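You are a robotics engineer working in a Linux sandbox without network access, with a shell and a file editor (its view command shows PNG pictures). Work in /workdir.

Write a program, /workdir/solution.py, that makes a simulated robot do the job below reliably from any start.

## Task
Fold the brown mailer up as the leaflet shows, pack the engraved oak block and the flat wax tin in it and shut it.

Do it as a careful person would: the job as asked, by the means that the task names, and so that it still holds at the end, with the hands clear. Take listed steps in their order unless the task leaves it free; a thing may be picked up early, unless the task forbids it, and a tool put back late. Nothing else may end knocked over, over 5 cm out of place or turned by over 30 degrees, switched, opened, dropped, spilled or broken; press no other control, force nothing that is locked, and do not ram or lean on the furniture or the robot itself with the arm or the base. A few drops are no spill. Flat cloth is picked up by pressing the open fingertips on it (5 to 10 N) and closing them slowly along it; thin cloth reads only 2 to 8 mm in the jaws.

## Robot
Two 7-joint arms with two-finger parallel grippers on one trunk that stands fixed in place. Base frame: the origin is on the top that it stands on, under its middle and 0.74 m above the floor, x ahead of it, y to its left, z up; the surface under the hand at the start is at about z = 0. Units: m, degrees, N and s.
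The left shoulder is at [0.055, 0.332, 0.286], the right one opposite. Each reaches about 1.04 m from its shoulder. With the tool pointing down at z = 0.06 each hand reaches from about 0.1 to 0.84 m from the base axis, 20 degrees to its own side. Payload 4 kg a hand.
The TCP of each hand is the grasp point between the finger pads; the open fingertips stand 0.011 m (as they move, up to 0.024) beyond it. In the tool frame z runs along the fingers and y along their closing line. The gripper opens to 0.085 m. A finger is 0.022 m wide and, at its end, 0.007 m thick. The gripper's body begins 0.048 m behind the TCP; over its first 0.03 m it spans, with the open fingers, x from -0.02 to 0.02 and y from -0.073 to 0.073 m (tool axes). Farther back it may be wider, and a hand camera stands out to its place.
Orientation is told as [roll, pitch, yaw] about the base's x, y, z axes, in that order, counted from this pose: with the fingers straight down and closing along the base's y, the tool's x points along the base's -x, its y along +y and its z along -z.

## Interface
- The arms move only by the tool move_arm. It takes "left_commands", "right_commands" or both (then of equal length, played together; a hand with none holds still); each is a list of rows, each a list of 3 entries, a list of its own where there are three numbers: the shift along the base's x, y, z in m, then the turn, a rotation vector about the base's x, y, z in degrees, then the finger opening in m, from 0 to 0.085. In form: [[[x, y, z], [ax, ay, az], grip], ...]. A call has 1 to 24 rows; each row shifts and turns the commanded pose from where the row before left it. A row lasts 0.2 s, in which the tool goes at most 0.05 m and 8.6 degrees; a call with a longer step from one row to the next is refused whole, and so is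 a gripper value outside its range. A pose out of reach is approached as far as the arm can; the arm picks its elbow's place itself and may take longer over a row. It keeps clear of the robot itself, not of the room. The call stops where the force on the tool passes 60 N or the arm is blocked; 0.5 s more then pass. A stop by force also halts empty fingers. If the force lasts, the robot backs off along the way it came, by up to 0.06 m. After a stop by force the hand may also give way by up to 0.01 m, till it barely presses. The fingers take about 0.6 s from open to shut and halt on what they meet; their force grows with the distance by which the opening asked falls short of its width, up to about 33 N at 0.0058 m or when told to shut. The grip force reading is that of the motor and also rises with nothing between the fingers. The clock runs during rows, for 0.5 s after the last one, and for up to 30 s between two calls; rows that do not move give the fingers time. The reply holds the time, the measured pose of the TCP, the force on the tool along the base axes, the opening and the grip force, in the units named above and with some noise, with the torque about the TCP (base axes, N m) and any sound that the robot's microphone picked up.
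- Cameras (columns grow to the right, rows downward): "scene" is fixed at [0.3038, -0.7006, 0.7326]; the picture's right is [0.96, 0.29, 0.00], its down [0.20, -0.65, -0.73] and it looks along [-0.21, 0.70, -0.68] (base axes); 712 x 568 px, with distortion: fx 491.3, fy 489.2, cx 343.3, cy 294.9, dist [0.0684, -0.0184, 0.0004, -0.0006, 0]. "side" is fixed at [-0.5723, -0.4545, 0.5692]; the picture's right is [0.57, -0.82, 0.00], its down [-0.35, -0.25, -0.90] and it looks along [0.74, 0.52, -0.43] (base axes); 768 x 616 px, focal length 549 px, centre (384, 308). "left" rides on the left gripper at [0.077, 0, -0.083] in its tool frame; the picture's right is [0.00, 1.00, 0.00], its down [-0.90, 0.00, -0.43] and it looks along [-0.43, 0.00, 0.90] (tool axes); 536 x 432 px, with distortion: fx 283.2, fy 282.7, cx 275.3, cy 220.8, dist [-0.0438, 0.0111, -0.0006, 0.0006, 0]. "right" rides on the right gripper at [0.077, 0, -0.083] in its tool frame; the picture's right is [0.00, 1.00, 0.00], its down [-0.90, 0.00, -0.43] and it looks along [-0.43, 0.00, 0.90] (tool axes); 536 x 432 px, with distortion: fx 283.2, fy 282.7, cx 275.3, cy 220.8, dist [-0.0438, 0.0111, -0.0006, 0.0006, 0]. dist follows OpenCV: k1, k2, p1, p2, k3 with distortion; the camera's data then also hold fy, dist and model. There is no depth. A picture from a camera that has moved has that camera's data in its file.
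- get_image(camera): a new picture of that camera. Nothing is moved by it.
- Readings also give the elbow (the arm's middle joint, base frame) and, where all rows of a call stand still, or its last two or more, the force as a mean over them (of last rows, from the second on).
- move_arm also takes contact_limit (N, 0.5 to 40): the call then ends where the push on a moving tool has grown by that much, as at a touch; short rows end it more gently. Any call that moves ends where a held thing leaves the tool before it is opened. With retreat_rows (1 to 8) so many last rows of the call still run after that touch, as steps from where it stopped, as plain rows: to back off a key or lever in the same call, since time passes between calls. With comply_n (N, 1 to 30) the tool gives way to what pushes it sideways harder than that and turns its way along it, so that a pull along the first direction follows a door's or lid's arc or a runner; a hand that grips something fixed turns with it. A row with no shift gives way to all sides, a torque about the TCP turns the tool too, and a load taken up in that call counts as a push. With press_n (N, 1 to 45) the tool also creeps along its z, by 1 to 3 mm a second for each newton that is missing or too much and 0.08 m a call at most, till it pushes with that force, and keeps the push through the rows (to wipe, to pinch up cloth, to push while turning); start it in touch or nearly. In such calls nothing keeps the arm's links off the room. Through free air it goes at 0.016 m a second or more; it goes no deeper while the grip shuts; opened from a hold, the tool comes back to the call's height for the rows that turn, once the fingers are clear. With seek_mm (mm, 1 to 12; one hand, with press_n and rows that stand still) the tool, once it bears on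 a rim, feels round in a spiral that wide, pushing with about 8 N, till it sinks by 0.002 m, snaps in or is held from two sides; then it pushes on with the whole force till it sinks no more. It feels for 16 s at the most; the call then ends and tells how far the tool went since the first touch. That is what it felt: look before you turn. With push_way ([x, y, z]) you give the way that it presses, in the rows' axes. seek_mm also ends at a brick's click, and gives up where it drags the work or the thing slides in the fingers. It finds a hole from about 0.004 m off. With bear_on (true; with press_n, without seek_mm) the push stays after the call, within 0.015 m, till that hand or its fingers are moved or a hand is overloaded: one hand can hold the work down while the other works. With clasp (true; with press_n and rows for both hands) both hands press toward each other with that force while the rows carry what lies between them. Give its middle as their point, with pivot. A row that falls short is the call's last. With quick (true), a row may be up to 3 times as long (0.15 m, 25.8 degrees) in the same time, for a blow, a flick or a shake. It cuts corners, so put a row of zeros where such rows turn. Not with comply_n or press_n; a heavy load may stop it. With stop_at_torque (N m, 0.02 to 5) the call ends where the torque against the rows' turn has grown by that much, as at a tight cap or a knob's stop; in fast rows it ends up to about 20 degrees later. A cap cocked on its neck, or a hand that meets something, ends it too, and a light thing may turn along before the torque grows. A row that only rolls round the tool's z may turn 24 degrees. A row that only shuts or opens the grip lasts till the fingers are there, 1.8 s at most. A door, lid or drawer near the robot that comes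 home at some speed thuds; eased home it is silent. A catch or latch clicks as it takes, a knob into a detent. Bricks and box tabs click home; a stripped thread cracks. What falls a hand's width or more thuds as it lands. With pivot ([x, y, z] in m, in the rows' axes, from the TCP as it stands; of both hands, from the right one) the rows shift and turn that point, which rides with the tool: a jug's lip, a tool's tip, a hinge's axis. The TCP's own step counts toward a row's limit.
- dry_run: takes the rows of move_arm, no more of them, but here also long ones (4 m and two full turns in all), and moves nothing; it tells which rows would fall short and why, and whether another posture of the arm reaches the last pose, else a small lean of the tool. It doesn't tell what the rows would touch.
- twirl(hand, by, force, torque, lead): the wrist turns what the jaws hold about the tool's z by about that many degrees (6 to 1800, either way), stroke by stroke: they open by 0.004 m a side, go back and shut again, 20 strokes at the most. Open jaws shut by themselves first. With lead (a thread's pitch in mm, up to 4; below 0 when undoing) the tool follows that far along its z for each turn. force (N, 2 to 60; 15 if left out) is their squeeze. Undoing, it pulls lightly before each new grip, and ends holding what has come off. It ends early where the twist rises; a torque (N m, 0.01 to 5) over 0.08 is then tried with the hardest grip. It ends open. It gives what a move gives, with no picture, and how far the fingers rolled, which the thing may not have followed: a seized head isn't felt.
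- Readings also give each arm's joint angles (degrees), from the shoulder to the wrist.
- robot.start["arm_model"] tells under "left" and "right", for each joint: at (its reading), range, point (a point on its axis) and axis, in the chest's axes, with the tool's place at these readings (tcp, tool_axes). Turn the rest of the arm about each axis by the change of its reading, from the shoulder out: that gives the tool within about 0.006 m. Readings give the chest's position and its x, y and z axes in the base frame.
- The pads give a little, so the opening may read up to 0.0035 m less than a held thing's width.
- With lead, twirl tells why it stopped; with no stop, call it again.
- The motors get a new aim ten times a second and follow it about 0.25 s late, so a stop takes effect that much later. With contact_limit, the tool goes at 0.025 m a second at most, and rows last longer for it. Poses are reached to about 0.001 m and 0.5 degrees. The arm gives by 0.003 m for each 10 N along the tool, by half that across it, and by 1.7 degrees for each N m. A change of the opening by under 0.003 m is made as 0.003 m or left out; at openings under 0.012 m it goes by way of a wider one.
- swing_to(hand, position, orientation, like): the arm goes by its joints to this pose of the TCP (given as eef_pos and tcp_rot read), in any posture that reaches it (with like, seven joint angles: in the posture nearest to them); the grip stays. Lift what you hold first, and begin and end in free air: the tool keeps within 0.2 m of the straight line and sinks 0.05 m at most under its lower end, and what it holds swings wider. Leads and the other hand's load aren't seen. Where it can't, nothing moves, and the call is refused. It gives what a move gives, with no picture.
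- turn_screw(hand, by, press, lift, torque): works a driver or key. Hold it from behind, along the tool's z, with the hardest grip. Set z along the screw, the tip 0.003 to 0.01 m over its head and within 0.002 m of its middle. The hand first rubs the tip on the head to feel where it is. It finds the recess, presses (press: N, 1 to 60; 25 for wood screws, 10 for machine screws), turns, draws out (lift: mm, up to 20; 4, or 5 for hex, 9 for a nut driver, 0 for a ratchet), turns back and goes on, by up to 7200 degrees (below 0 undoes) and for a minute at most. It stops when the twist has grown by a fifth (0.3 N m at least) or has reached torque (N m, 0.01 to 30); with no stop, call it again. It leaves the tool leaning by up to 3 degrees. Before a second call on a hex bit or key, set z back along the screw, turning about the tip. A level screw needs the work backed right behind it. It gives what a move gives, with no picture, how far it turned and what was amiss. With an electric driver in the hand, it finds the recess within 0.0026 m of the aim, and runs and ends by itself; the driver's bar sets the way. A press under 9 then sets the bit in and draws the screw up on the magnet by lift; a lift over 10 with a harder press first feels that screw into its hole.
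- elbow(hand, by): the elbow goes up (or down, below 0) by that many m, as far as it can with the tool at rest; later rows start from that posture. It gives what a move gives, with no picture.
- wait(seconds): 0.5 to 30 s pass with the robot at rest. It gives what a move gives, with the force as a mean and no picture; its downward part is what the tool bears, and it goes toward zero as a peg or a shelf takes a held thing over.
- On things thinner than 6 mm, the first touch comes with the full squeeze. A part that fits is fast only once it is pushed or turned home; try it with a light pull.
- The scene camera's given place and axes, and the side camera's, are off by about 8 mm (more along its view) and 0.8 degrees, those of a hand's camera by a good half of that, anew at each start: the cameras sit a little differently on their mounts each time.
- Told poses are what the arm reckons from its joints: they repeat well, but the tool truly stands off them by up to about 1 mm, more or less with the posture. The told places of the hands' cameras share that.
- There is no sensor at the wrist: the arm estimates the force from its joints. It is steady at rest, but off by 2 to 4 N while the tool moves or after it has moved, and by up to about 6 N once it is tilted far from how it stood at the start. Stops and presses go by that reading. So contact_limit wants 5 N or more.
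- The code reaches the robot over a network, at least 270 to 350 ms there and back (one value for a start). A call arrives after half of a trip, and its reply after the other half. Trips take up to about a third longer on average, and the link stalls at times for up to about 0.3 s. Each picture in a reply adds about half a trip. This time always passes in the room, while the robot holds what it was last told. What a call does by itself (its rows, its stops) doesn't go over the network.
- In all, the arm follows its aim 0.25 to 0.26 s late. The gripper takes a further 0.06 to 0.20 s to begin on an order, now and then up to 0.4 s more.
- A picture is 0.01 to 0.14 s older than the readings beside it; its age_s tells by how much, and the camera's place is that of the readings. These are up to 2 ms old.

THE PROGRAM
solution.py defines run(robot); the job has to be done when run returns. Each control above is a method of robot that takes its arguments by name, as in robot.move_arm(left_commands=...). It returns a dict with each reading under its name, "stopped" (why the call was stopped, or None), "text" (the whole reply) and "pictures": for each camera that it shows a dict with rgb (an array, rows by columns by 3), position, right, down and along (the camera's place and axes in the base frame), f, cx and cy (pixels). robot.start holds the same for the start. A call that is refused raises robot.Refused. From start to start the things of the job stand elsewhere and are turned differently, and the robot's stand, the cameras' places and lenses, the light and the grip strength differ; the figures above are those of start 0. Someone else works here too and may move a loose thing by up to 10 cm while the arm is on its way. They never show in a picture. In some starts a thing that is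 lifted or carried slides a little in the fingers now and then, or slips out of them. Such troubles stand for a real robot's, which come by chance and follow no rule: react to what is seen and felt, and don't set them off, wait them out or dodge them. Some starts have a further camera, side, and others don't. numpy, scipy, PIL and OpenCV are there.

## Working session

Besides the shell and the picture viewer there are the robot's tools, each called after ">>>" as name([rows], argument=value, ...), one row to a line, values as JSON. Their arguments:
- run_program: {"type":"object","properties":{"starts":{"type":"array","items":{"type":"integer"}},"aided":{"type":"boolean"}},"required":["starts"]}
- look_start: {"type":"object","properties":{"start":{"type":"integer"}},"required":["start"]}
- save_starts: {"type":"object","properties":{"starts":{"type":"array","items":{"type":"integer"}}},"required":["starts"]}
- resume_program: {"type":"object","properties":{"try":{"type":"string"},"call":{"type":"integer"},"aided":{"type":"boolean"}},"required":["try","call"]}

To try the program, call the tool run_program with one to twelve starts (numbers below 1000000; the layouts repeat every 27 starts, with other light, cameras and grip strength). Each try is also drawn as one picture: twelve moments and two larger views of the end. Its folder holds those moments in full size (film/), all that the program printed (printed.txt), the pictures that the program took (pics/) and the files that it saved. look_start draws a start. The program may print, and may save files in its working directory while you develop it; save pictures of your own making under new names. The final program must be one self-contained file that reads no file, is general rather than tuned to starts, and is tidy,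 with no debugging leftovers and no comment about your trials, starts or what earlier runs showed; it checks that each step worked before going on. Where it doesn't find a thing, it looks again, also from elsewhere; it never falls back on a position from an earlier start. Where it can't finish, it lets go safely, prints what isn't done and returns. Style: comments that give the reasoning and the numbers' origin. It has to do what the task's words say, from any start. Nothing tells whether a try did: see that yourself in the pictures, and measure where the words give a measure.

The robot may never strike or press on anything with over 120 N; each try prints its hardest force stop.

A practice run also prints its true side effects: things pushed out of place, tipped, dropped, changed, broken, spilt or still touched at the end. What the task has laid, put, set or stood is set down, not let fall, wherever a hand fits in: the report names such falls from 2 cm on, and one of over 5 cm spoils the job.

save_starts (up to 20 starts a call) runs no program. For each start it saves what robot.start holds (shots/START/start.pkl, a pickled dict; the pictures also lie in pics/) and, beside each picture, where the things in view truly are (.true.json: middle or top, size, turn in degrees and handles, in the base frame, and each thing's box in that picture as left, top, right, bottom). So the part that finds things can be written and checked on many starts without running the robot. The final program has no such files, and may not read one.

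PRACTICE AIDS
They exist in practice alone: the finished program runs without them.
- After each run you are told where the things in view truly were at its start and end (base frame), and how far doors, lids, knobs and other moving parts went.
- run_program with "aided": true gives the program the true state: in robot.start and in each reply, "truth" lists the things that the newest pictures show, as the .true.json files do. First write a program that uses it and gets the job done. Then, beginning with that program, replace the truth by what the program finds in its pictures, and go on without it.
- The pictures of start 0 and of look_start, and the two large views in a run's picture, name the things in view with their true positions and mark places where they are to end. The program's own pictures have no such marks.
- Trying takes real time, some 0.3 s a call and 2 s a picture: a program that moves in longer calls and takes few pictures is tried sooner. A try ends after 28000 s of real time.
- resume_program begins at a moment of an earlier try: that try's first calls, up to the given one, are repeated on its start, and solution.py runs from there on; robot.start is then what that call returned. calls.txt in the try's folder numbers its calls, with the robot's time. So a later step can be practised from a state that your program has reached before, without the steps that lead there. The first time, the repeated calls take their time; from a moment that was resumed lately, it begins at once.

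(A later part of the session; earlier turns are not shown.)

```bash
cd /workdir && cat final/b_arms.py
```

```text
# ---------------------------------------------------------------- the arms

TIP = 24.            # the shut fingertips stand this far beyond the TCP
WRIST = 334.         # and this far from the wrist's centre (arm_model)
UPPER_ARM, FOREARM = 421., 314.
SHOULDER = vec(60, 330, 286)   # the left one
PAD = (11., 7.)      # a fingertip's half width and its thickness
DOWN = np.diag([-1., 1., -1.])
LANE = 310.          # travelling height: over the upright lid (251) and the leaflet (265)
NEAR, FAR = 256., 705.   # the elbow's stops keep the wrist between 254 and 735 from the shoulder
JOINT_LIMITS = vec(165, 120, 170, 170, 150, 112, 171)   # a few degrees inside the joints' ranges


def shortfall(opening):
    """How far open fingertips end short of shut ones: each swings on a 57.5 mm link."""
    return 57.5 - np.sqrt(57.5 ** 2 - (opening / 2 - 5.6) ** 2)


def from_shoulder(hand, tip):
    """The wrist as seen from the shoulder, mirrored to the left arm."""
    return tip.on_side(SIDE[hand]).backed(WRIST).p - SHOULDER


def posture(hand, tip):
    """Joint angles that reach a pose with the elbow on top."""
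    wrist = from_shoulder(hand, tip)
    span = np.clip(np.linalg.norm(wrist), 200, UPPER_ARM + FOREARM - 1)

    def corner(a, b, opposite):
        return np.degrees(np.arccos((a * a + b * b - opposite ** 2) / (2 * a * b)))

    elbow = 180 - corner(UPPER_ARM, FOREARM, span)
    lift = bearing((wrist[2], np.hypot(*wrist[:2]))) - corner(UPPER_ARM, span, FOREARM)
    forearm = turn([0, 0, bearing(wrist)]) @ turn([0, lift + elbow, 0])
    R = forearm.T @ tip.on_side(SIDE[hand]).R
    roll, bend, spin = Rotation.from_matrix(R).as_euler('ZYZ', degrees=True)
    if abs(roll) > 135:
        roll, bend, spin = wrap(roll + 180), -bend, spin + 180
    return vec(-bearing(wrist), lift, 0, elbow, roll, bend, wrap(spin - 180))


def beads(start, end, radius):
    """A rod as a row of balls (x, y, z, radius)."""
    count = 2 + int(np.linalg.norm(np.subtract(end, start)) / (0.8 * radius))
    return np.c_[np.linspace(start, end, count), np.full(count, radius)]


# The camera mast with its foot and bracket, and the columns under the two shoulders.
TRUNK = np.vstack([[(0, 0, 12, 56)], beads((0, 0, 110), (-110, 0, 735), 22),
                   beads((-90, 10, 102), (52, 10, 102), 21), beads((-90, -10, 102), (52, -10, 102), 21),
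                   beads((60, 330, 15), (60, 330, 290), 49), beads((60, -330, 15), (60, -330, 290), 49)])
# Behind the fingers: palm, camera, its bracket and the wrist, in the tip's frame.
PALM = np.vstack([[(0, 20, -112, 31), (0, -20, -112, 31), (55, 0, -123, 26), (78, 0, -123, 26), (-35, 0, -130, 25),
                   (57, 22, -177, 28), (57, -22, -177, 28)], beads((0, 0, -175), (0, 0, -WRIST), 47)])


def hand_balls(tip, opening):
    half, short = opening / 2, shortfall(opening)
    finger = np.array([(0, half + 4, -short - 11, 11), (0, half + 7, -short - 30, 12),
                       (0, half + 10, -short - 50, 16), (0, 0.7 * half + 27, -short - 70, 16),
                       (0, 0.3 * half + 46, -92, 16)])
    balls = np.vstack([finger, finger * (1, -1, 1, 1), PALM])
    return np.c_[tip(balls[:, :3]), balls[:, 3]]


def gap(balls, others):
    """The least distance between two sets of balls."""
    apart = np.linalg.norm(balls[:, None, :3] - others[:, :3], axis=2)
    return (apart - balls[:, 3:] - others[:, 3]).min()


def arm_balls(hand, tip, opening=0):
    """The hand and the forearm as they will stand at a pose."""
    heading, lift = posture(hand, tip)[:2]
    elbow = SHOULDER + UPPER_ARM * vec(sind(lift) * cosd(heading), -sind(lift) * sind(heading), cosd(lift))
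    return np.vstack([hand_balls(tip, opening), beads(tip.backed(WRIST).p, elbow * (1, SIDE[hand], 1), 46)])


def feasible(hand, tip, opening=0, obstacles=TRUNK):
    return (NEAR <= np.linalg.norm(from_shoulder(hand, tip)) <= FAR
            and (abs(posture(hand, tip)) <= JOINT_LIMITS).all()
            and gap(arm_balls(hand, tip, opening), obstacles) > 5)


def eased(hand, tip):
    """The pose, leant away from the shoulder about the fingertips as far as the elbow needs."""
    while np.linalg.norm(wrist := from_shoulder(hand, tip)) < NEAR + 4:
        outward = unit(wrist[:2]) * (1, SIDE[hand])
        tip = Frame(turn([-outward[1], outward[0], 0]) @ tip.R, tip.p)
    return tip


class Arms:
    """Moves the hands to absolute poses. `at` and `opening` hold what they were last told."""

    def __init__(self, robot):
        self.robot, self.reply = robot, robot.start
        self.at = {hand: self.measured(hand) for hand in SIDE}
        self.opening = {hand: min(85, self.width(hand)) for hand in SIDE}
        self.clicks = 0

    def measured(self, hand):
        R = Rotation.from_euler('xyz', self.reply[f'{hand}_tcp_rot'], degrees=True).as_matrix() @ DOWN
        return Frame(R, vec(*self.reply[f'{hand}_eef_pos']) * 1000).backed(-TIP)

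    def width(self, hand):
        return self.reply[f'{hand}_grip_width'] * 1000

    def balls(self, hand):
        """The arm and the hand where they are now."""
        tip, elbow = self.at[hand], vec(*self.reply[f'{hand}_elbow']) * 1000
        return np.vstack([hand_balls(tip, self.opening[hand]), beads(tip.backed(WRIST).p, elbow, 46),
                          beads(elbow, SHOULDER * (1, SIDE[hand], 1), 50)])

    def call(self, control, **arguments):
        try:
            self.reply = getattr(self.robot, control)(**arguments)
        except self.robot.Refused as refusal:
            raise Trouble(f'{control} was refused: {refusal}')
        self.clicks += sum(line.count('click') for line in self.reply['text'].split('\n')
                           if line.startswith('heard'))

    def wait(self, seconds):
        self.call('wait', seconds=seconds)

    def rows_through(self, plan, step):
        """Cuts each hand's way through its keys into as many rows as the slowest hand needs."""
        rows = {hand: [(self.at[hand], self.opening[hand])] for hand in plan}
        for keys in zip(*plan.values()):
            legs = {}
            for hand, key in zip(plan, keys):
                start, opening = rows[hand][-1]
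                goal, wanted = key if isinstance(key, tuple) else (key, opening)
                legs[hand] = start, opening, turn_of(goal.R @ start.R.T), goal.p - start.p, wanted - opening
            count = 1 + int(max(max(np.linalg.norm(spin) / 8, np.linalg.norm(shift) / step)
                                for _, _, spin, shift, _ in legs.values()) - 1e-6)
            for hand, (start, opening, spin, shift, widen) in legs.items():
                rows[hand] += [(Frame(turn(spin * t) @ start.R, start.p + shift * t), opening + widen * t)
                               for t in np.arange(1, count + 1) / count]
        return {hand: way[1:] for hand, way in rows.items()}

    def play(self, plan, step=35, **options):
        """Takes the hands through their keys, each a pose or (pose, opening), `step` mm a row.

        Returns False if a touch that was asked for (contact_limit) ended the move."""
        rows = self.rows_through(plan, step)
        done, total = 0, len(next(iter(rows.values())))
        while done < total:
            commands = {}
            for hand, way in rows.items():
                tcps = [self.at[hand].backed(TIP)] + [tip.backed(TIP) for tip, _ in way[done:done + 24]]
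                commands[f'{hand}_commands'] = [
                    [list((b.p - a.p) / 1000), list(turn_of(b.R @ a.R.T)), float(np.clip(opening, 0, 85)) / 1000]
                    for a, b, (_, opening) in zip(tcps, tcps[1:], way[done:])]
            self.call('move_arm', **commands, **options)
            stopped = self.reply['stopped'] or ('out of reach' if 'out of reach' in self.reply['text'] else '')
            row = re.search(r'row (\d+)', stopped)
            done = min(total, done + (int(row[1]) if row else 24))
            for hand, way in rows.items():
                self.at[hand], self.opening[hand] = way[done - 1]
            if not stopped:
                continue
            for hand in rows:
                self.at[hand] = self.measured(hand)
            if 'left the tool' in stopped:
                # A flap that springs off the fingers is reported like this too, so the move goes
                # on. Whoever carries something checks the fingers' width.
                rest = {hand: way[done - 1:] for hand, way in rows.items()}
                return self.play(rest, step, **options)
            if 'contact_limit' in options:
                return False
            raise Trouble(stopped)
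        return True

    def move(self, hand, *keys, **options):
        return self.play({hand: keys}, **options)

    def grip(self, hand, opening):
        self.move(hand, (self.at[hand], opening))

    def swing(self, hand, tip):
        """Goes by the joints. Rows would let the shoulder's joints drift toward their stops."""
        self.call('swing_to', hand=hand, position=list(tip.backed(TIP).p / 1000), like=list(posture(hand, tip)),
                  orientation=list(Rotation.from_matrix(tip.R @ DOWN).as_euler('xyz', degrees=True)))
        self.at[hand] = self.measured(hand) if self.reply['stopped'] else tip
        if self.reply['stopped']:
            raise Trouble(self.reply['stopped'])

    def travel(self, hand, goal, opening):
        """Up, over and down to a pose in free air. Up there the hand hangs straight, within reach."""
        def over(tip):
            outward = tip.p[:2] - SHOULDER[:2] * (1, SIDE[hand])
            excess = max(0, np.linalg.norm(outward) - 590)
            return pose(*(tip.p[:2] - excess * unit(outward)), LANE, 0, 0, tip.yaw)

        if self.at[hand].p[2] < LANE - 40:
            self.swing(hand, over(self.at[hand]))
        if abs(opening - self.opening[hand]) > 1:
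            self.grip(hand, opening)
        if goal.p[2] < LANE - 40:
            self.swing(hand, over(goal))
        self.swing(hand, goal)

    def lower(self, hand, by):
        """Goes down by so much, or till it touches something. Returns whether it did."""
        return not self.move(hand, self.at[hand].shifted(0, 0, -by), step=5, contact_limit=7)
```

```bash
cd /workdir && cat final/c_eyes.py
```

```text
# ---------------------------------------------------------------- shapes as the cameras see them

class Slab:
    """An upright prism: its faces, and points along its edges."""

    def __init__(self, outline, height):
        low = np.c_[np.array(outline, float), np.zeros(len(outline))]
        high = low + (0, 0, height)
        after = np.roll(np.arange(len(low)), -1)
        self.corners = np.vstack([low, high])
        self.faces = [np.arange(len(low)), np.arange(len(low)) + len(low)]
        self.faces += [np.array([i, j, j + len(low), i + len(low)]) for i, j in enumerate(after)]
        self.points = np.vstack([np.linspace(a, b, 1 + int(np.linalg.norm(b - a) / 6), endpoint=False)
                                 for ring in (low, high) for a, b in zip(ring, ring[after])])


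CARD_SLABS = {name: Slab(panel[3], CARD) for name, panel in PANELS.items()}
ITEM_SLABS = {'block': Slab([(a * BLOCK[0] / 2, b * BLOCK[1] / 2) for a, b in ((1, 1), (-1, 1), (-1, -1), (1, -1))],
                            BLOCK[2]),
              'tin': Slab([TIN[0] / 2 * vec(cosd(a), sind(a)) for a in range(0, 360, 15)], TIN[2])}


def mailer_shape(place, angles):
    return [(CARD_SLABS[name], place @ frame) for name, frame in folded(angles).items()]


def item_shape(name, place):
    return [(ITEM_SLABS[name], place)]


def edge_points(shape):
    return np.vstack([frame(slab.points) for slab, frame in shape])


def paint(shape, size, to_pixels):
    """The silhouette of a shape, as a mask of that size."""
    mask = np.zeros(size, np.uint8)
    for slab, frame in shape:
        corners = np.round(to_pixels(frame(slab.corners)) * 16).astype(np.int32)
        for face in slab.faces:
            cv2.fillPoly(mask, [corners[face]], 1, shift=4)
    return mask


def grown(mask, by):
    return cv2.distanceTransform((mask == 0).astype(np.uint8), cv2.DIST_L2, 5) <= by


# A plan of the table as far as the arms reach: rows along x, columns along y.
CELL, PLAN_CORNER, PLAN_SIZE = 4.0, vec(-260, -860), (230, 430)


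def to_plan(points):
    """(column, row) of the cells under these points."""
    return ((np.asarray(points)[..., :2] - PLAN_CORNER) / CELL)[..., ::-1]


def sample(image, pixels):
    return ndimage.map_coordinates(image, pixels.T[::-1], order=1, mode='nearest')


def footprint(shape):
    return paint(shape, PLAN_SIZE, to_plan) > 0


class View:
    """A hand camera's picture without its distortion, and what in it the robot hides."""

    def __init__(self, hand, picture, mount, balls):
        self.hand = hand
        self.told = Frame(np.array([picture[axis] for axis in ('right', 'down', 'along')]).T,
                          vec(*picture['position']) * 1000)
        self.camera = self.told @ mount
        self.lens = np.array([[picture['f'], 0, picture['cx']],
                              [0, picture.get('fy', picture['f']), picture['cy']], [0, 0, 1]])
        rgb = cv2.undistort(np.float32(picture['rgb']), self.lens, vec(*picture.get('dist', [0] * 5)))
        # Ratios of the colours do not change with light and shade.
        red, green, blue = np.log(cv2.GaussianBlur(rgb, (0, 0), 0.9) + 6).transpose(2, 0, 1)
        self.warmth, self.greenness = red - blue, green - (red + blue) / 2
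        hidden = np.uint8(rgb.max(axis=2) < 12)
        hidden[[0, -1]] = hidden[:, [0, -1]] = 1
        for *centre, radius in balls:
            seen = self.camera.inverse()(centre)
            if seen[2] > 1.5 * radius:
                reach = self.lens[0, 0] * (radius + 4) * np.linalg.norm(seen) / seen[2] ** 2
                cv2.circle(hidden, np.int32(self.pixels(np.array([centre]))[0]), int(reach), 1, -1)
        self.clear = ~grown(hidden, 3)

    def pixels(self, points, camera=None):
        seen = (camera or self.camera).inverse()(points) @ self.lens.T
        return seen[:, :2] / np.maximum(seen[:, 2:], 20)

    def on_plan(self, image, height=0):
        """The image laid onto the plan, as if all in it were at that height."""
        cells = np.array([[0, CELL, PLAN_CORNER[0]], [CELL, 0, PLAN_CORNER[1]], [0, 0, height]])
        cells[:, 2] -= self.camera.p
        return cv2.warpPerspective(np.float32(image), self.lens @ self.camera.R.T @ cells, PLAN_SIZE[::-1],
                                   flags=cv2.INTER_LINEAR | cv2.WARP_INVERSE_MAP)

    def sort_colours(self, table):
        """Card and oak are 0.47 warmer than the grey table; floor and paper less than 0.2."""
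        warmth, greenness = self.warmth - table[0], self.greenness - table[1]
        tint = np.hypot(*(cv2.GaussianBlur(part, (0, 0), 1.5) for part in (warmth, greenness)))
        self.masks = {'brown': (warmth > 0.27) & (greenness < 0.2), 'bare': tint < 0.065,
                      'green': ndimage.binary_fill_holes((greenness > 0.16) & (warmth < 0.3))}
        self.outside = {}
        for colour in ('brown', 'green'):
            mask = np.uint8(self.masks[colour])
            self.outside[colour] = (cv2.distanceTransform(1 - mask, cv2.DIST_L2, 5)
                                    - cv2.distanceTransform(mask, cv2.DIST_L2, 5) + mask - 0.5)

    def silhouette(self, shape):
        return paint(shape, self.clear.shape, self.pixels)

    def rim(self, shape):
        """Which of the shape's edge points lie on its silhouette, in plain view."""
        pixels = self.pixels(edge_points(shape))
        depth = cv2.distanceTransform(self.silhouette(shape), cv2.DIST_L2, 5)
        return (sample(depth, pixels) < 1.6) & (sample(np.float32(self.clear), pixels) > 0.99)


def fit(views, colour, shape_of, start, slack, cameras_of=None):
    """The numbers with which shape_of(numbers) has the outline that the views show in that colour.

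    `slack` is how far each number may be off. The weight of far misses falls from pass to pass, so
    that neighbours of the same colour and things in the way count little in the end."""
    cameras_of = cameras_of or (lambda numbers: [view.camera for view in views])
    numbers = start = np.array(start, float)
    for tolerance in (12, 5, 2, 1):
        for view, camera in zip(views, cameras_of(numbers)):
            view.camera = camera
        rims = [view.rim(shape_of(numbers)) for view in views]

        def misses(trial):
            points = edge_points(shape_of(trial))
            off = np.concatenate([sample(view.outside[colour], view.pixels(points[rim], camera))
                                  for view, rim, camera in zip(views, rims, cameras_of(trial))])
            return np.r_[tolerance * np.arctan(off / tolerance), 8 * (trial - start) / slack]

        def slopes(trial):
            return np.array([misses(trial + nudge) - misses(trial - nudge)
                             for nudge in np.diag(slack) / 40]).T * 20 / slack

        numbers = optimize.least_squares(misses, numbers, slopes, x_scale=slack, max_nfev=8).x
    return numbers


def misfit(views, shape):
    """In how many pixels the shape and the brown in the pictures disagree."""
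    return sum((((view.silhouette(shape) > 0) != view.masks['brown']) & view.clear).sum() for view in views)


def rim_misses(views, shape, moves):
    """For each move of the whole shape, the mean distance in pixels from its rim to a brown outline.

    It is capped at 12, so that things in the way count little; what is out of view counts 8."""
    points, misses = edge_points(shape), []
    for view in views:
        rim = points[view.rim(shape)][::3]
        chart = np.where(view.clear, np.minimum(abs(view.outside['brown']), 12), 8)
        pixels = view.pixels(np.vstack([move(rim) for move in moves]))
        misses.append(sample(chart, pixels).reshape(len(moves), -1))
    misses = np.hstack(misses)
    return misses.mean(axis=1) if misses.shape[1] > 15 else np.full(len(moves), 12.)


def shares(views, height=0, without=()):
    """For each colour, a plan of the share of the views that show it; 0 where none sees the cell."""
    clear = [view.clear & ~grown(view.silhouette(without), 3) for view in views]
    seen = np.maximum(0.5, sum(view.on_plan(mask, height) for view, mask in zip(views, clear)))
    return {colour: sum(view.on_plan(mask & view.masks[colour], height) for view, mask in zip(views, clear)) / seen
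            for colour in views[0].masks}


def search(inside, around, shape_at, yaws):
    """The place where a shape covers most of one plan and is ringed by most of another, and its score."""
    half = int(np.linalg.norm(edge_points(shape_at(Frame())), axis=1).max() / CELL) + 8
    inside, around = (cv2.copyMakeBorder(np.float32(plan), *[half] * 4, cv2.BORDER_CONSTANT) for plan in (inside, around))
    best = (None, -np.inf)
    for yaw in yaws:
        body = paint(shape_at(flat(0, 0, yaw)), (2 * half + 1,) * 2, lambda points: points[:, 1::-1] / CELL + half)
        ring = grown(body, 7) & ~grown(body, 2)
        score = sum(cv2.matchTemplate(plan, np.float32(part / part.sum()), cv2.TM_CCORR)
                    for plan, part in ((inside, body), (around, ring)))
        cell = np.unravel_index(score.argmax(), score.shape)
        if score[cell] > best[1]:
            best = flat(*(PLAN_CORNER + CELL * vec(*cell)), yaw), score[cell]
    return best


def numbers_of(place):
    return [*place.p[:2], place.yaw]


class Eyes:
    """Finds the things in the hand cameras' pictures."""

    def __init__(self, arms):
        self.arms = arms
        self.mount = {hand: Frame() for hand in SIDE}   # how each camera sits off its told place
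        self.table = {}                                 # the table's colour in each camera

    def view(self, hand):
        picture = self.arms.robot.get_image(camera=hand)['pictures'][hand]
        view = View(hand, picture, self.mount[hand], np.vstack([TRUNK] + [self.arms.balls(h) for h in SIDE]))
        if hand in self.table:
            view.sort_colours(self.table[hand])
        return view

    def learn_table(self, views):
        """Before the shoulders lie the blank and the table, which is the bluer of the two."""
        near = footprint([(Slab([(60, -400), (270, -400), (270, 400), (60, 400)], 0), Frame())])
        for hand in SIDE:
            own = [view for view in views if view.hand == hand]
            warmth, greenness = np.hstack([[view.on_plan(part)[near & (view.on_plan(view.clear) > 0.99)]
                                            for part in (view.warmth, view.greenness)] for view in own])
            grey = warmth < np.percentile(warmth, 10) + 0.15
            self.table[hand] = np.median(warmth[grey]), np.median(greenness[grey])
            for view in own:
                view.sort_colours(self.table[hand])

    def find_blank(self, views):
        """Finds the flat blank anywhere. Seen from several sides, it also shows how the cameras sit."""
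        plan = shares(views)
        place, score = search(plan['brown'] - plan['bare'], -plan['brown'],
                              lambda at: mailer_shape(at, {}), range(0, 360, 4))
        if score < 0.6:   # 1 if all of it is brown and nothing round it is
            return None

        def mounts(numbers):
            return {hand: Frame(turn(part[3:]), part[:3]) for hand, part in zip(SIDE, numbers[3:].reshape(2, 6))}

        # The mounts are said to be off by about 4.5 mm and 0.45 degrees.
        slack = vec(20, 20, 5, *[4.5, 4.5, 4.5, 0.45, 0.45, 0.45] * 2)
        numbers = fit(views, 'brown', lambda n: mailer_shape(flat(*n[:3]), {}), numbers_of(place) + [0] * 12, slack,
                      lambda n: [view.told @ mounts(n)[view.hand] for view in views])
        self.mount = mounts(numbers)
        return flat(*numbers[:3])

    @staticmethod
    def follow_mailer(views, place, angles, loose):
        """The mailer's place and the angles of its loose panels, starting from what is believed.

        If that does not match the pictures, it has been moved: shifts up to 120 mm are tried."""
        def parts(numbers):
            return flat(*numbers[:3]), {**angles, **dict(zip(loose, numbers[3:]))}

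        def fitted(start):
            numbers = fit(views, 'brown', lambda n: mailer_shape(*parts(n)),
                          numbers_of(start) + [angles[name] for name in loose], vec(20, 20, 5, *[8] * len(loose)))
            return rim_misses(views, mailer_shape(*parts(numbers)), [Frame()])[0], *parts(numbers)

        best = fitted(place)
        if best[0] > 2.5:
            shifts = range(-120, 121, 10)
            trials = [place @ flat(*move) for move in itertools.product(shifts, shifts, range(-30, 31, 6))]
            misses = rim_misses(views, mailer_shape(place, angles), [trial @ place.inverse() for trial in trials])
            best = min([best] + [fitted(trials[i]) for i in np.argsort(misses)[:3]], key=lambda found: found[0])
        if best[0] > 5:
            raise Trouble('the mailer is not to be made out in the pictures')
        return best[1:]

    @staticmethod
    def find_item(name, views, mailer):
        """Where the block or the tin lies, or None. Oak cannot be told from the mailer behind it."""
        colour, yaws = ('brown', range(0, 180, 6)) if name == 'block' else ('green', [0])
        plan = shares(views, height=14, without=mailer if name == 'block' else ())
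        place, score = search(plan[colour], plan['bare'] - plan[colour], lambda at: item_shape(name, at), yaws)
        if score < (1.1 if name == 'block' else 0.7):   # 1 for its colour, and 1 more for bare table all round
            return None
        return flat(*fit(views, colour, lambda n: item_shape(name, flat(*n)), numbers_of(place), vec(20, 20, 20)))
```

```bash
cd /workdir && cat final/d_plan.py
```

```text
# ---------------------------------------------------------------- where the work is done

# Both hands reach the strip before the mast, 0.15 to 0.3 m out. The mailer is brought there and
# shifted from step to step, so that no wrist has to come nearer to its shoulder than it can.
FRONT_STAND = flat(185, 130, 18)   # the front edge is clear of the mast
BACK_STAND = flat(150, 130, 27)    # no part of the hand behind the flat lid is over 0.5 m out
MIDDLE_STAND = flat(215, 0)
BOX_STAND = flat(222, 20)
TUCK_STAND = flat(212, 55)
WATCH = pose(310, 260, 330, 0, 0, 70)   # an idle left hand looks on from here
LOOKOUTS = (pose(270, 520, 400, 0, 0, 0), pose(300, 150, 400, 0, 0, 0),
            pose(230, 190, 300, 0, 0, -75), pose(220, 170, 300, 0, 0, 90))
MORE_LOOKOUTS = (pose(330, 330, 400, 0, 0, 110), pose(120, 640, 400, 0, 0, 20), pose(380, 420, 400, 0, 0, -100))


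def side_stand(side, x, y):
    """For work on one side, the mailer stands toward the other."""
    return flat(x, -side * y)


def between(start, end, share, turned):
    return flat(*(start.p + share * (end.p - start.p))[:2], start.yaw + share * turned)


def straight_way(start, end):
    return [between(start, end, share, wrap(end.yaw - start.yaw)) for share in np.linspace(0, 1, 9)]


def clear_way(start, end):
    """A way for the mailer on which its raised front wall and its side panels stay before the trunk.

    A half turn goes anticlockwise: the lid then swings out on the right."""
    turned = (end.yaw - start.yaw + 90) % 360 - 90
    wall = flat(-HALF_DEPTH, 0)
    raised = np.vstack([beads((-HALF_DEPTH - lean, -150, z), (-HALF_DEPTH - lean, 150, z), 14)
                        for lean, z in ((3, 15), (13, 55))])
    corners = [(u, v, 0) for u in (-56, 56) for v in (-244, 244)]
    way = [start]
    for share in np.linspace(0, 1, 9 + int(abs(turned) / 6))[1:-1]:
        place = between(start @ wall, end @ wall, share, turned) @ wall.inverse()
        while gap(np.c_[place(raised[:, :3]), raised[:, 3]], TRUNK) < 8 or place(corners)[:, 0].min() < -5:
            place = place.shifted(3, 0, 0)
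        way.append(place)
    return way + [end]


def pinch_at(v, camera, z=6, lean_v=0):
    """Fingers astride the front wall. Deep down they also hold the base flat."""
    return pose(-HALF_DEPTH, v, z, 0, lean_v, camera)


def plan_pinch(way):
    """The hand and the pinch that take the mailer farthest along a way, and how many places far."""
    def reach(hand, grip):
        if not (feasible(hand, way[0] @ grip, 55) and feasible(hand, way[0] @ grip.shifted(-7, 0, 130), 85)):
            return 0
        return len(list(itertools.takewhile(lambda place: feasible(hand, place @ grip, 40), way)))

    options = [(hand, pinch_at(v, camera)) for v in (25, -25, 0, 50, -50, 75, -75)
               for hand in ('right', 'left') for camera in (90, -90)]
    return max(((*option, reach(*option)) for option in options), key=lambda plan: plan[2])


def behind(name, angle, point, R):
    """The fingertips against the outside of a panel that is folded by that angle, at a flat point."""
    panel = folded({name: angle})[name]
    sides = np.clip(-4 * panel.R[:, 2] @ R[:, :2], -1, 1)
    return Frame(R, panel((*point, 0)) + R[:, :2] @ (sides * PAD))


def front_arc(v, camera, lean):
    """No finger gets under flat card. So its side bears on the cut edge, 7 mm too near the crease,
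    and takes the edge up by friction; from 70 degrees on it pushes on the wall's face."""
    keys = [pose(-132.5, v, -1.2, 0, 0, camera)]
    for angle in range(5, 91, 5):
        bite, under = np.interp(angle, (0, 20, 50, 70), (7, 8, 6, 0)), np.interp(angle, (0, 25, 50, 70), (2.7, 4, 6, 14))
        keys.append(pose(bite - HALF_DEPTH - PAD[0] - WALL * cosd(angle) - 1.5 * sind(angle), v,
                         1.5 + WALL * sind(angle) - under, 0, 0, camera))
    return keys + [behind('front', angle, (-HALF_DEPTH - 52, v), aim(lean * (angle - 90) / 43, 0, camera))
                   for angle in range(98, 134, 7)]


def plan_front(box):
    """(holder, its pose, lifter, its keys) for the front wall where the blank lies, or None.

    Both work on one line across the crease; off it, the push would turn the blank."""
    plans = []
    for lifter, v in itertools.product(SIDE, (25, -25, 55, -55)):
        holder, arcs, presses = OTHER[lifter], [], []
        for camera, lean in itertools.product((180, 0), (0, -15, -30)):
            keys = front_arc(v, camera, lean)
            outmost = [box @ key for key in (keys[0].shifted(-16, 0, 0), keys[18], keys[-1])]
            if all(feasible(lifter, key) for key in outmost) and feasible(lifter, outmost[0].shifted(0, 0, 130), 85):
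                arcs.append((abs(lean) / 2, keys, np.vstack([arm_balls(lifter, key) for key in outmost])))
        for u, lean_u, lean_v, camera in itertools.product((5, 25, 45), (0, 14, 28), (0, 12, -12), (90, -90, 0)):
            press = pose(u, v, CARD, lean_u, lean_v, camera)
            if arcs and feasible(holder, box @ press) and feasible(holder, box @ press.shifted(0, 0, 130), 85):
                presses.append((lean_u / 2 + abs(lean_v) + u / 5, press, arm_balls(holder, box @ press)))
        for (effort, keys, swept), (more, press, balls) in itertools.product(arcs, presses):
            if (apart := gap(swept, balls)) > 15:
                plans.append((effort + more + abs(v) / 10 - min(apart, 40), (holder, press, lifter, keys)))
    return min(plans, key=lambda plan: plan[0])[1] if plans else None


# ---------------------------------------------------------------- the block and the tin

ITEM_WIDTH = {'block': BLOCK[1], 'tin': TIN[0]}
ITEM_HOVER = 110.
# In the box: where each goes, and the bearings that the camera may have. The open knuckles span
# 126 mm and the box is 117 deep, so the fingers close across the box or on a diagonal.
BERTHS = {'block': ((1, -27), (0, 180)), 'tin': ((0, 38), (45, 135, -45, -135))}


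def grasps(name, place, leans):
    """Poses that take an item by its sides. They lean about the closing line, so the pads lie flat."""
    cameras = (place.yaw, place.yaw + 180) if name == 'block' else sorted(range(0, 360, 15), key=lambda a: a % 90)
    return [flat(*place.p[:2], camera) @ pose(0, 0, 3 + PAD[0] * abs(sind(lean)) / 2, lean, 0, 0)
            for lean in leans for camera in cameras]


def item_way(hand, grasp, goal, turned, box):
    """Carries low, in an arc round the shoulder. A standing box is entered over a side wall."""
    stops = [grasp.p[:2], goal]
    if box is not None:
        stops.insert(1, box((-20, np.copysign(210, box.inverse()(grasp.p)[1]), 0))[:2])
    centre = SHOULDER[:2] * (1, SIDE[hand])
    keys = []
    for share in np.linspace(0, 1, 21):
        heading, radius = (np.interp(share, np.linspace(0, 1, len(stops)), [measure(stop - centre) for stop in stops])
                           for measure in (bearing, np.linalg.norm))
        point = centre + radius * vec(cosd(heading), sind(heading))
        lift = 32 if box is None else np.interp(np.linalg.norm(point - box.p[:2]), (190, 230), (88, 32))
        keys.append(eased(hand, Frame(turn([0, 0, share * turned]) @ grasp.R, (*point, grasp.p[2] + lift))))
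    return keys


def plan_transfer(name, place, goals, leans, obstacles, box):
    """(hand, grasp, keys, last pose) for the first goal (point, camera bearings) that a hand can serve."""
    opening, radius = ITEM_WIDTH[name] + 7, np.linalg.norm(ITEM_SLABS[name].corners[0])
    picks = []
    for hand in SIDE:
        fitting = (grasp for grasp in grasps(name, place, leans) if feasible(hand, grasp, 85, obstacles[hand])
                   and feasible(hand, grasp.backed(ITEM_HOVER), 85, obstacles[hand]))
        picks += [(hand, grasp) for grasp in itertools.islice(fitting, 5)]
    picks.sort(key=lambda pick: round(pick[1].R[2, 2], 2))
    for point, cameras in goals:
        for (hand, grasp), camera in itertools.product(picks, cameras):
            turned = wrap(camera - grasp.yaw)
            end = Frame(turn([0, 0, turned]) @ grasp.R, (*point, grasp.p[2]))
            if not feasible(hand, end, opening, obstacles[hand]):
                continue
            for way_round in (turned, turned - np.copysign(360, turned)):
                keys = item_way(hand, grasp, point, way_round, box)
                if (all(feasible(hand, key, opening, obstacles[hand]) for key in keys)
                        and abs(np.diff([posture(hand, key)[6] for key in keys])).max() < 90
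                        and gap(np.array([[*key.p, radius] for key in keys[2:]]), TRUNK) > 0):
                    return hand, grasp, keys, end
    return None


# ---------------------------------------------------------------- the folds, for the left side

BACK_LINE = 20.   # v of both hands at the back wall: it keeps the holder off the mast


def lid_edge(angle, radius, under, lean=0):
    """The side of the fingers on the tuck's cut edge, which is 248 from the back crease when flat."""
    R = aim(lean, 0, 180)
    edge = vec(HALF_DEPTH + radius * cosd(angle), BACK_LINE, 1.5 + radius * sind(angle))
    return Frame(R, edge - PAD[0] * R[:, 0] + under * R[:, 2])


# Round the front ear's crease, to 145 degrees.
FRONT_EAR = [pose(u, v, 32, 0, lean, 30) for u, v, lean in (
    (-86, 144, 0), (-76, 144, 0), (-54, 145, 0), (-30, 131, 0), (-17, 113, 6), (-15, 93, 9), (-26, 71, 12))]
# The back ear stands under the lid's wing. The hand reaches in low from the side and hooks it round,
# while the holder shifts the mailer (x, y) so that the hand stays in one place.
BACK_EAR = [((x, y), pose(*key)) for x, y, *key in (
    (195, 50, 60, 210, 100, 14, 20, 70), (168, 38, 120, 200, 60, 3, 36, 100), (168, 38, 120, 185, 18, 0, 40, 100),
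    (168, 38, 120, 122, 16, 0, 40, 100), (188, 47, 98, 134, 18, 0, 40, 98), (208, 55, 77, 142, 20, 3, 39, 92),
    (226, 63, 52, 143, 24, 7, 34, 78), (232, 66, 32, 132, 28, 8, 28, 62), (232, 66, 20, 113, 31, 5, 22, 60),
    (232, 66, 19, 93, 32, 2, 16, 60), (232, 66, 29, 69, 32, 0, 12, 60))]
# The path of the side panel's free end as its three creases fold together, with the opening: shut
# fingers lift it upright, then the inner finger rolls it over while the outer one backs the wall.
SIDE_WALL = [(pose(*key), opening) for *key, opening in (
    (-9.5, 222.4, 30.3, 20, 31, 65, 0), (-9.2, 200.3, 61.9, 19, 29, 45, 0), (0, 173.3, 85.2, 16, 27, 25, 0),
    (0, 142.8, 103.8, 13, 25, 8, 0), (0, 107.5, 112.3, 10, 25, 0, 0), (0, 81.3, 104.3, 6, 25, 0, 20),
    (0, 78.5, 79.4, 6, 25, 0, 50), (0, 79, 53.6, 6, 25, 0, 66), (0, 80.6, 36.2, 4, 22, 0, 57),
    (0, 85.7, 28.7, 2, 17, 0, 45), (0, 86, 10, 0, 4, 0, 42))]


def tray(**angles):
    """The panels' frames once the walls stand."""
    return folded({'back': 90, **{name.replace('_', ' '): angle for name, angle in angles.items()}})


def wing_grip(lid, wing):
    """The wing between the pads, the hand coming down along the lid and leaning 10 degrees out."""
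    panel = tray(lid=lid, left_wing=wing)['left wing']
    return panel @ Frame(axes((-cosd(10), -sind(10), 0), (0, -1, 0)), (LID_HINGE + 84, 128, CARD / 2))


def tuck_grip(lid, tuck):
    return tray(lid=lid, tuck=tuck)['tuck'] @ Frame(axes((-1, 0, 0), (0, -1, 0)), (TUCK_HINGE + 28, 30, CARD / 2))


def corner_hold(lid, wing, lean_u, lean_v, radius, opening=48):
    """Open fingers astride the corner of lid and wing, one pad's edge on each, `radius` up the lid."""
    R, panels = aim(lean_u, lean_v, 45), tray(lid=lid, left_wing=wing)
    rows, sums = [], []
    for panel in (panels['lid'], panels['left wing']):
        normal = -panel.R[:, 2]
        finger = R[:, 1] * np.sign(normal @ R[:, 1]) * opening / 2
        rows.append(normal)
        sums.append(normal @ (panel((200, 92, 0)) - finger + shortfall(opening) * R[:, 2])
                    + PAD[0] * abs(normal @ R[:, 0]))
    rows.append(panels['lid'].R[:, 0])
    sums.append(rows[2] @ (panels['lid']((LID_HINGE + radius, 0, 0)) - finger))
    return Frame(R, np.linalg.solve(rows, sums)), opening


def nose_hold(lid, tuck, down_tuck, up_lid, over_lid=0):
    """Open fingers astride the tuck's crease: one pad on the lid, the other on the tuck."""
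    panels = tray(lid=lid, tuck=tuck)
    on_lid, on_tuck = panels['lid']((LID_HINGE + up_lid, 0, -over_lid)), panels['tuck']((TUCK_HINGE + down_tuck, 0, 0))
    opening, across = np.linalg.norm(on_lid - on_tuck), unit(on_lid - on_tuck)
    R = axes((across[2], 0, -across[0]), (0, 1, 0))
    return Frame(R, (on_lid + on_tuck) / 2).backed(-shortfall(opening)), opening
```

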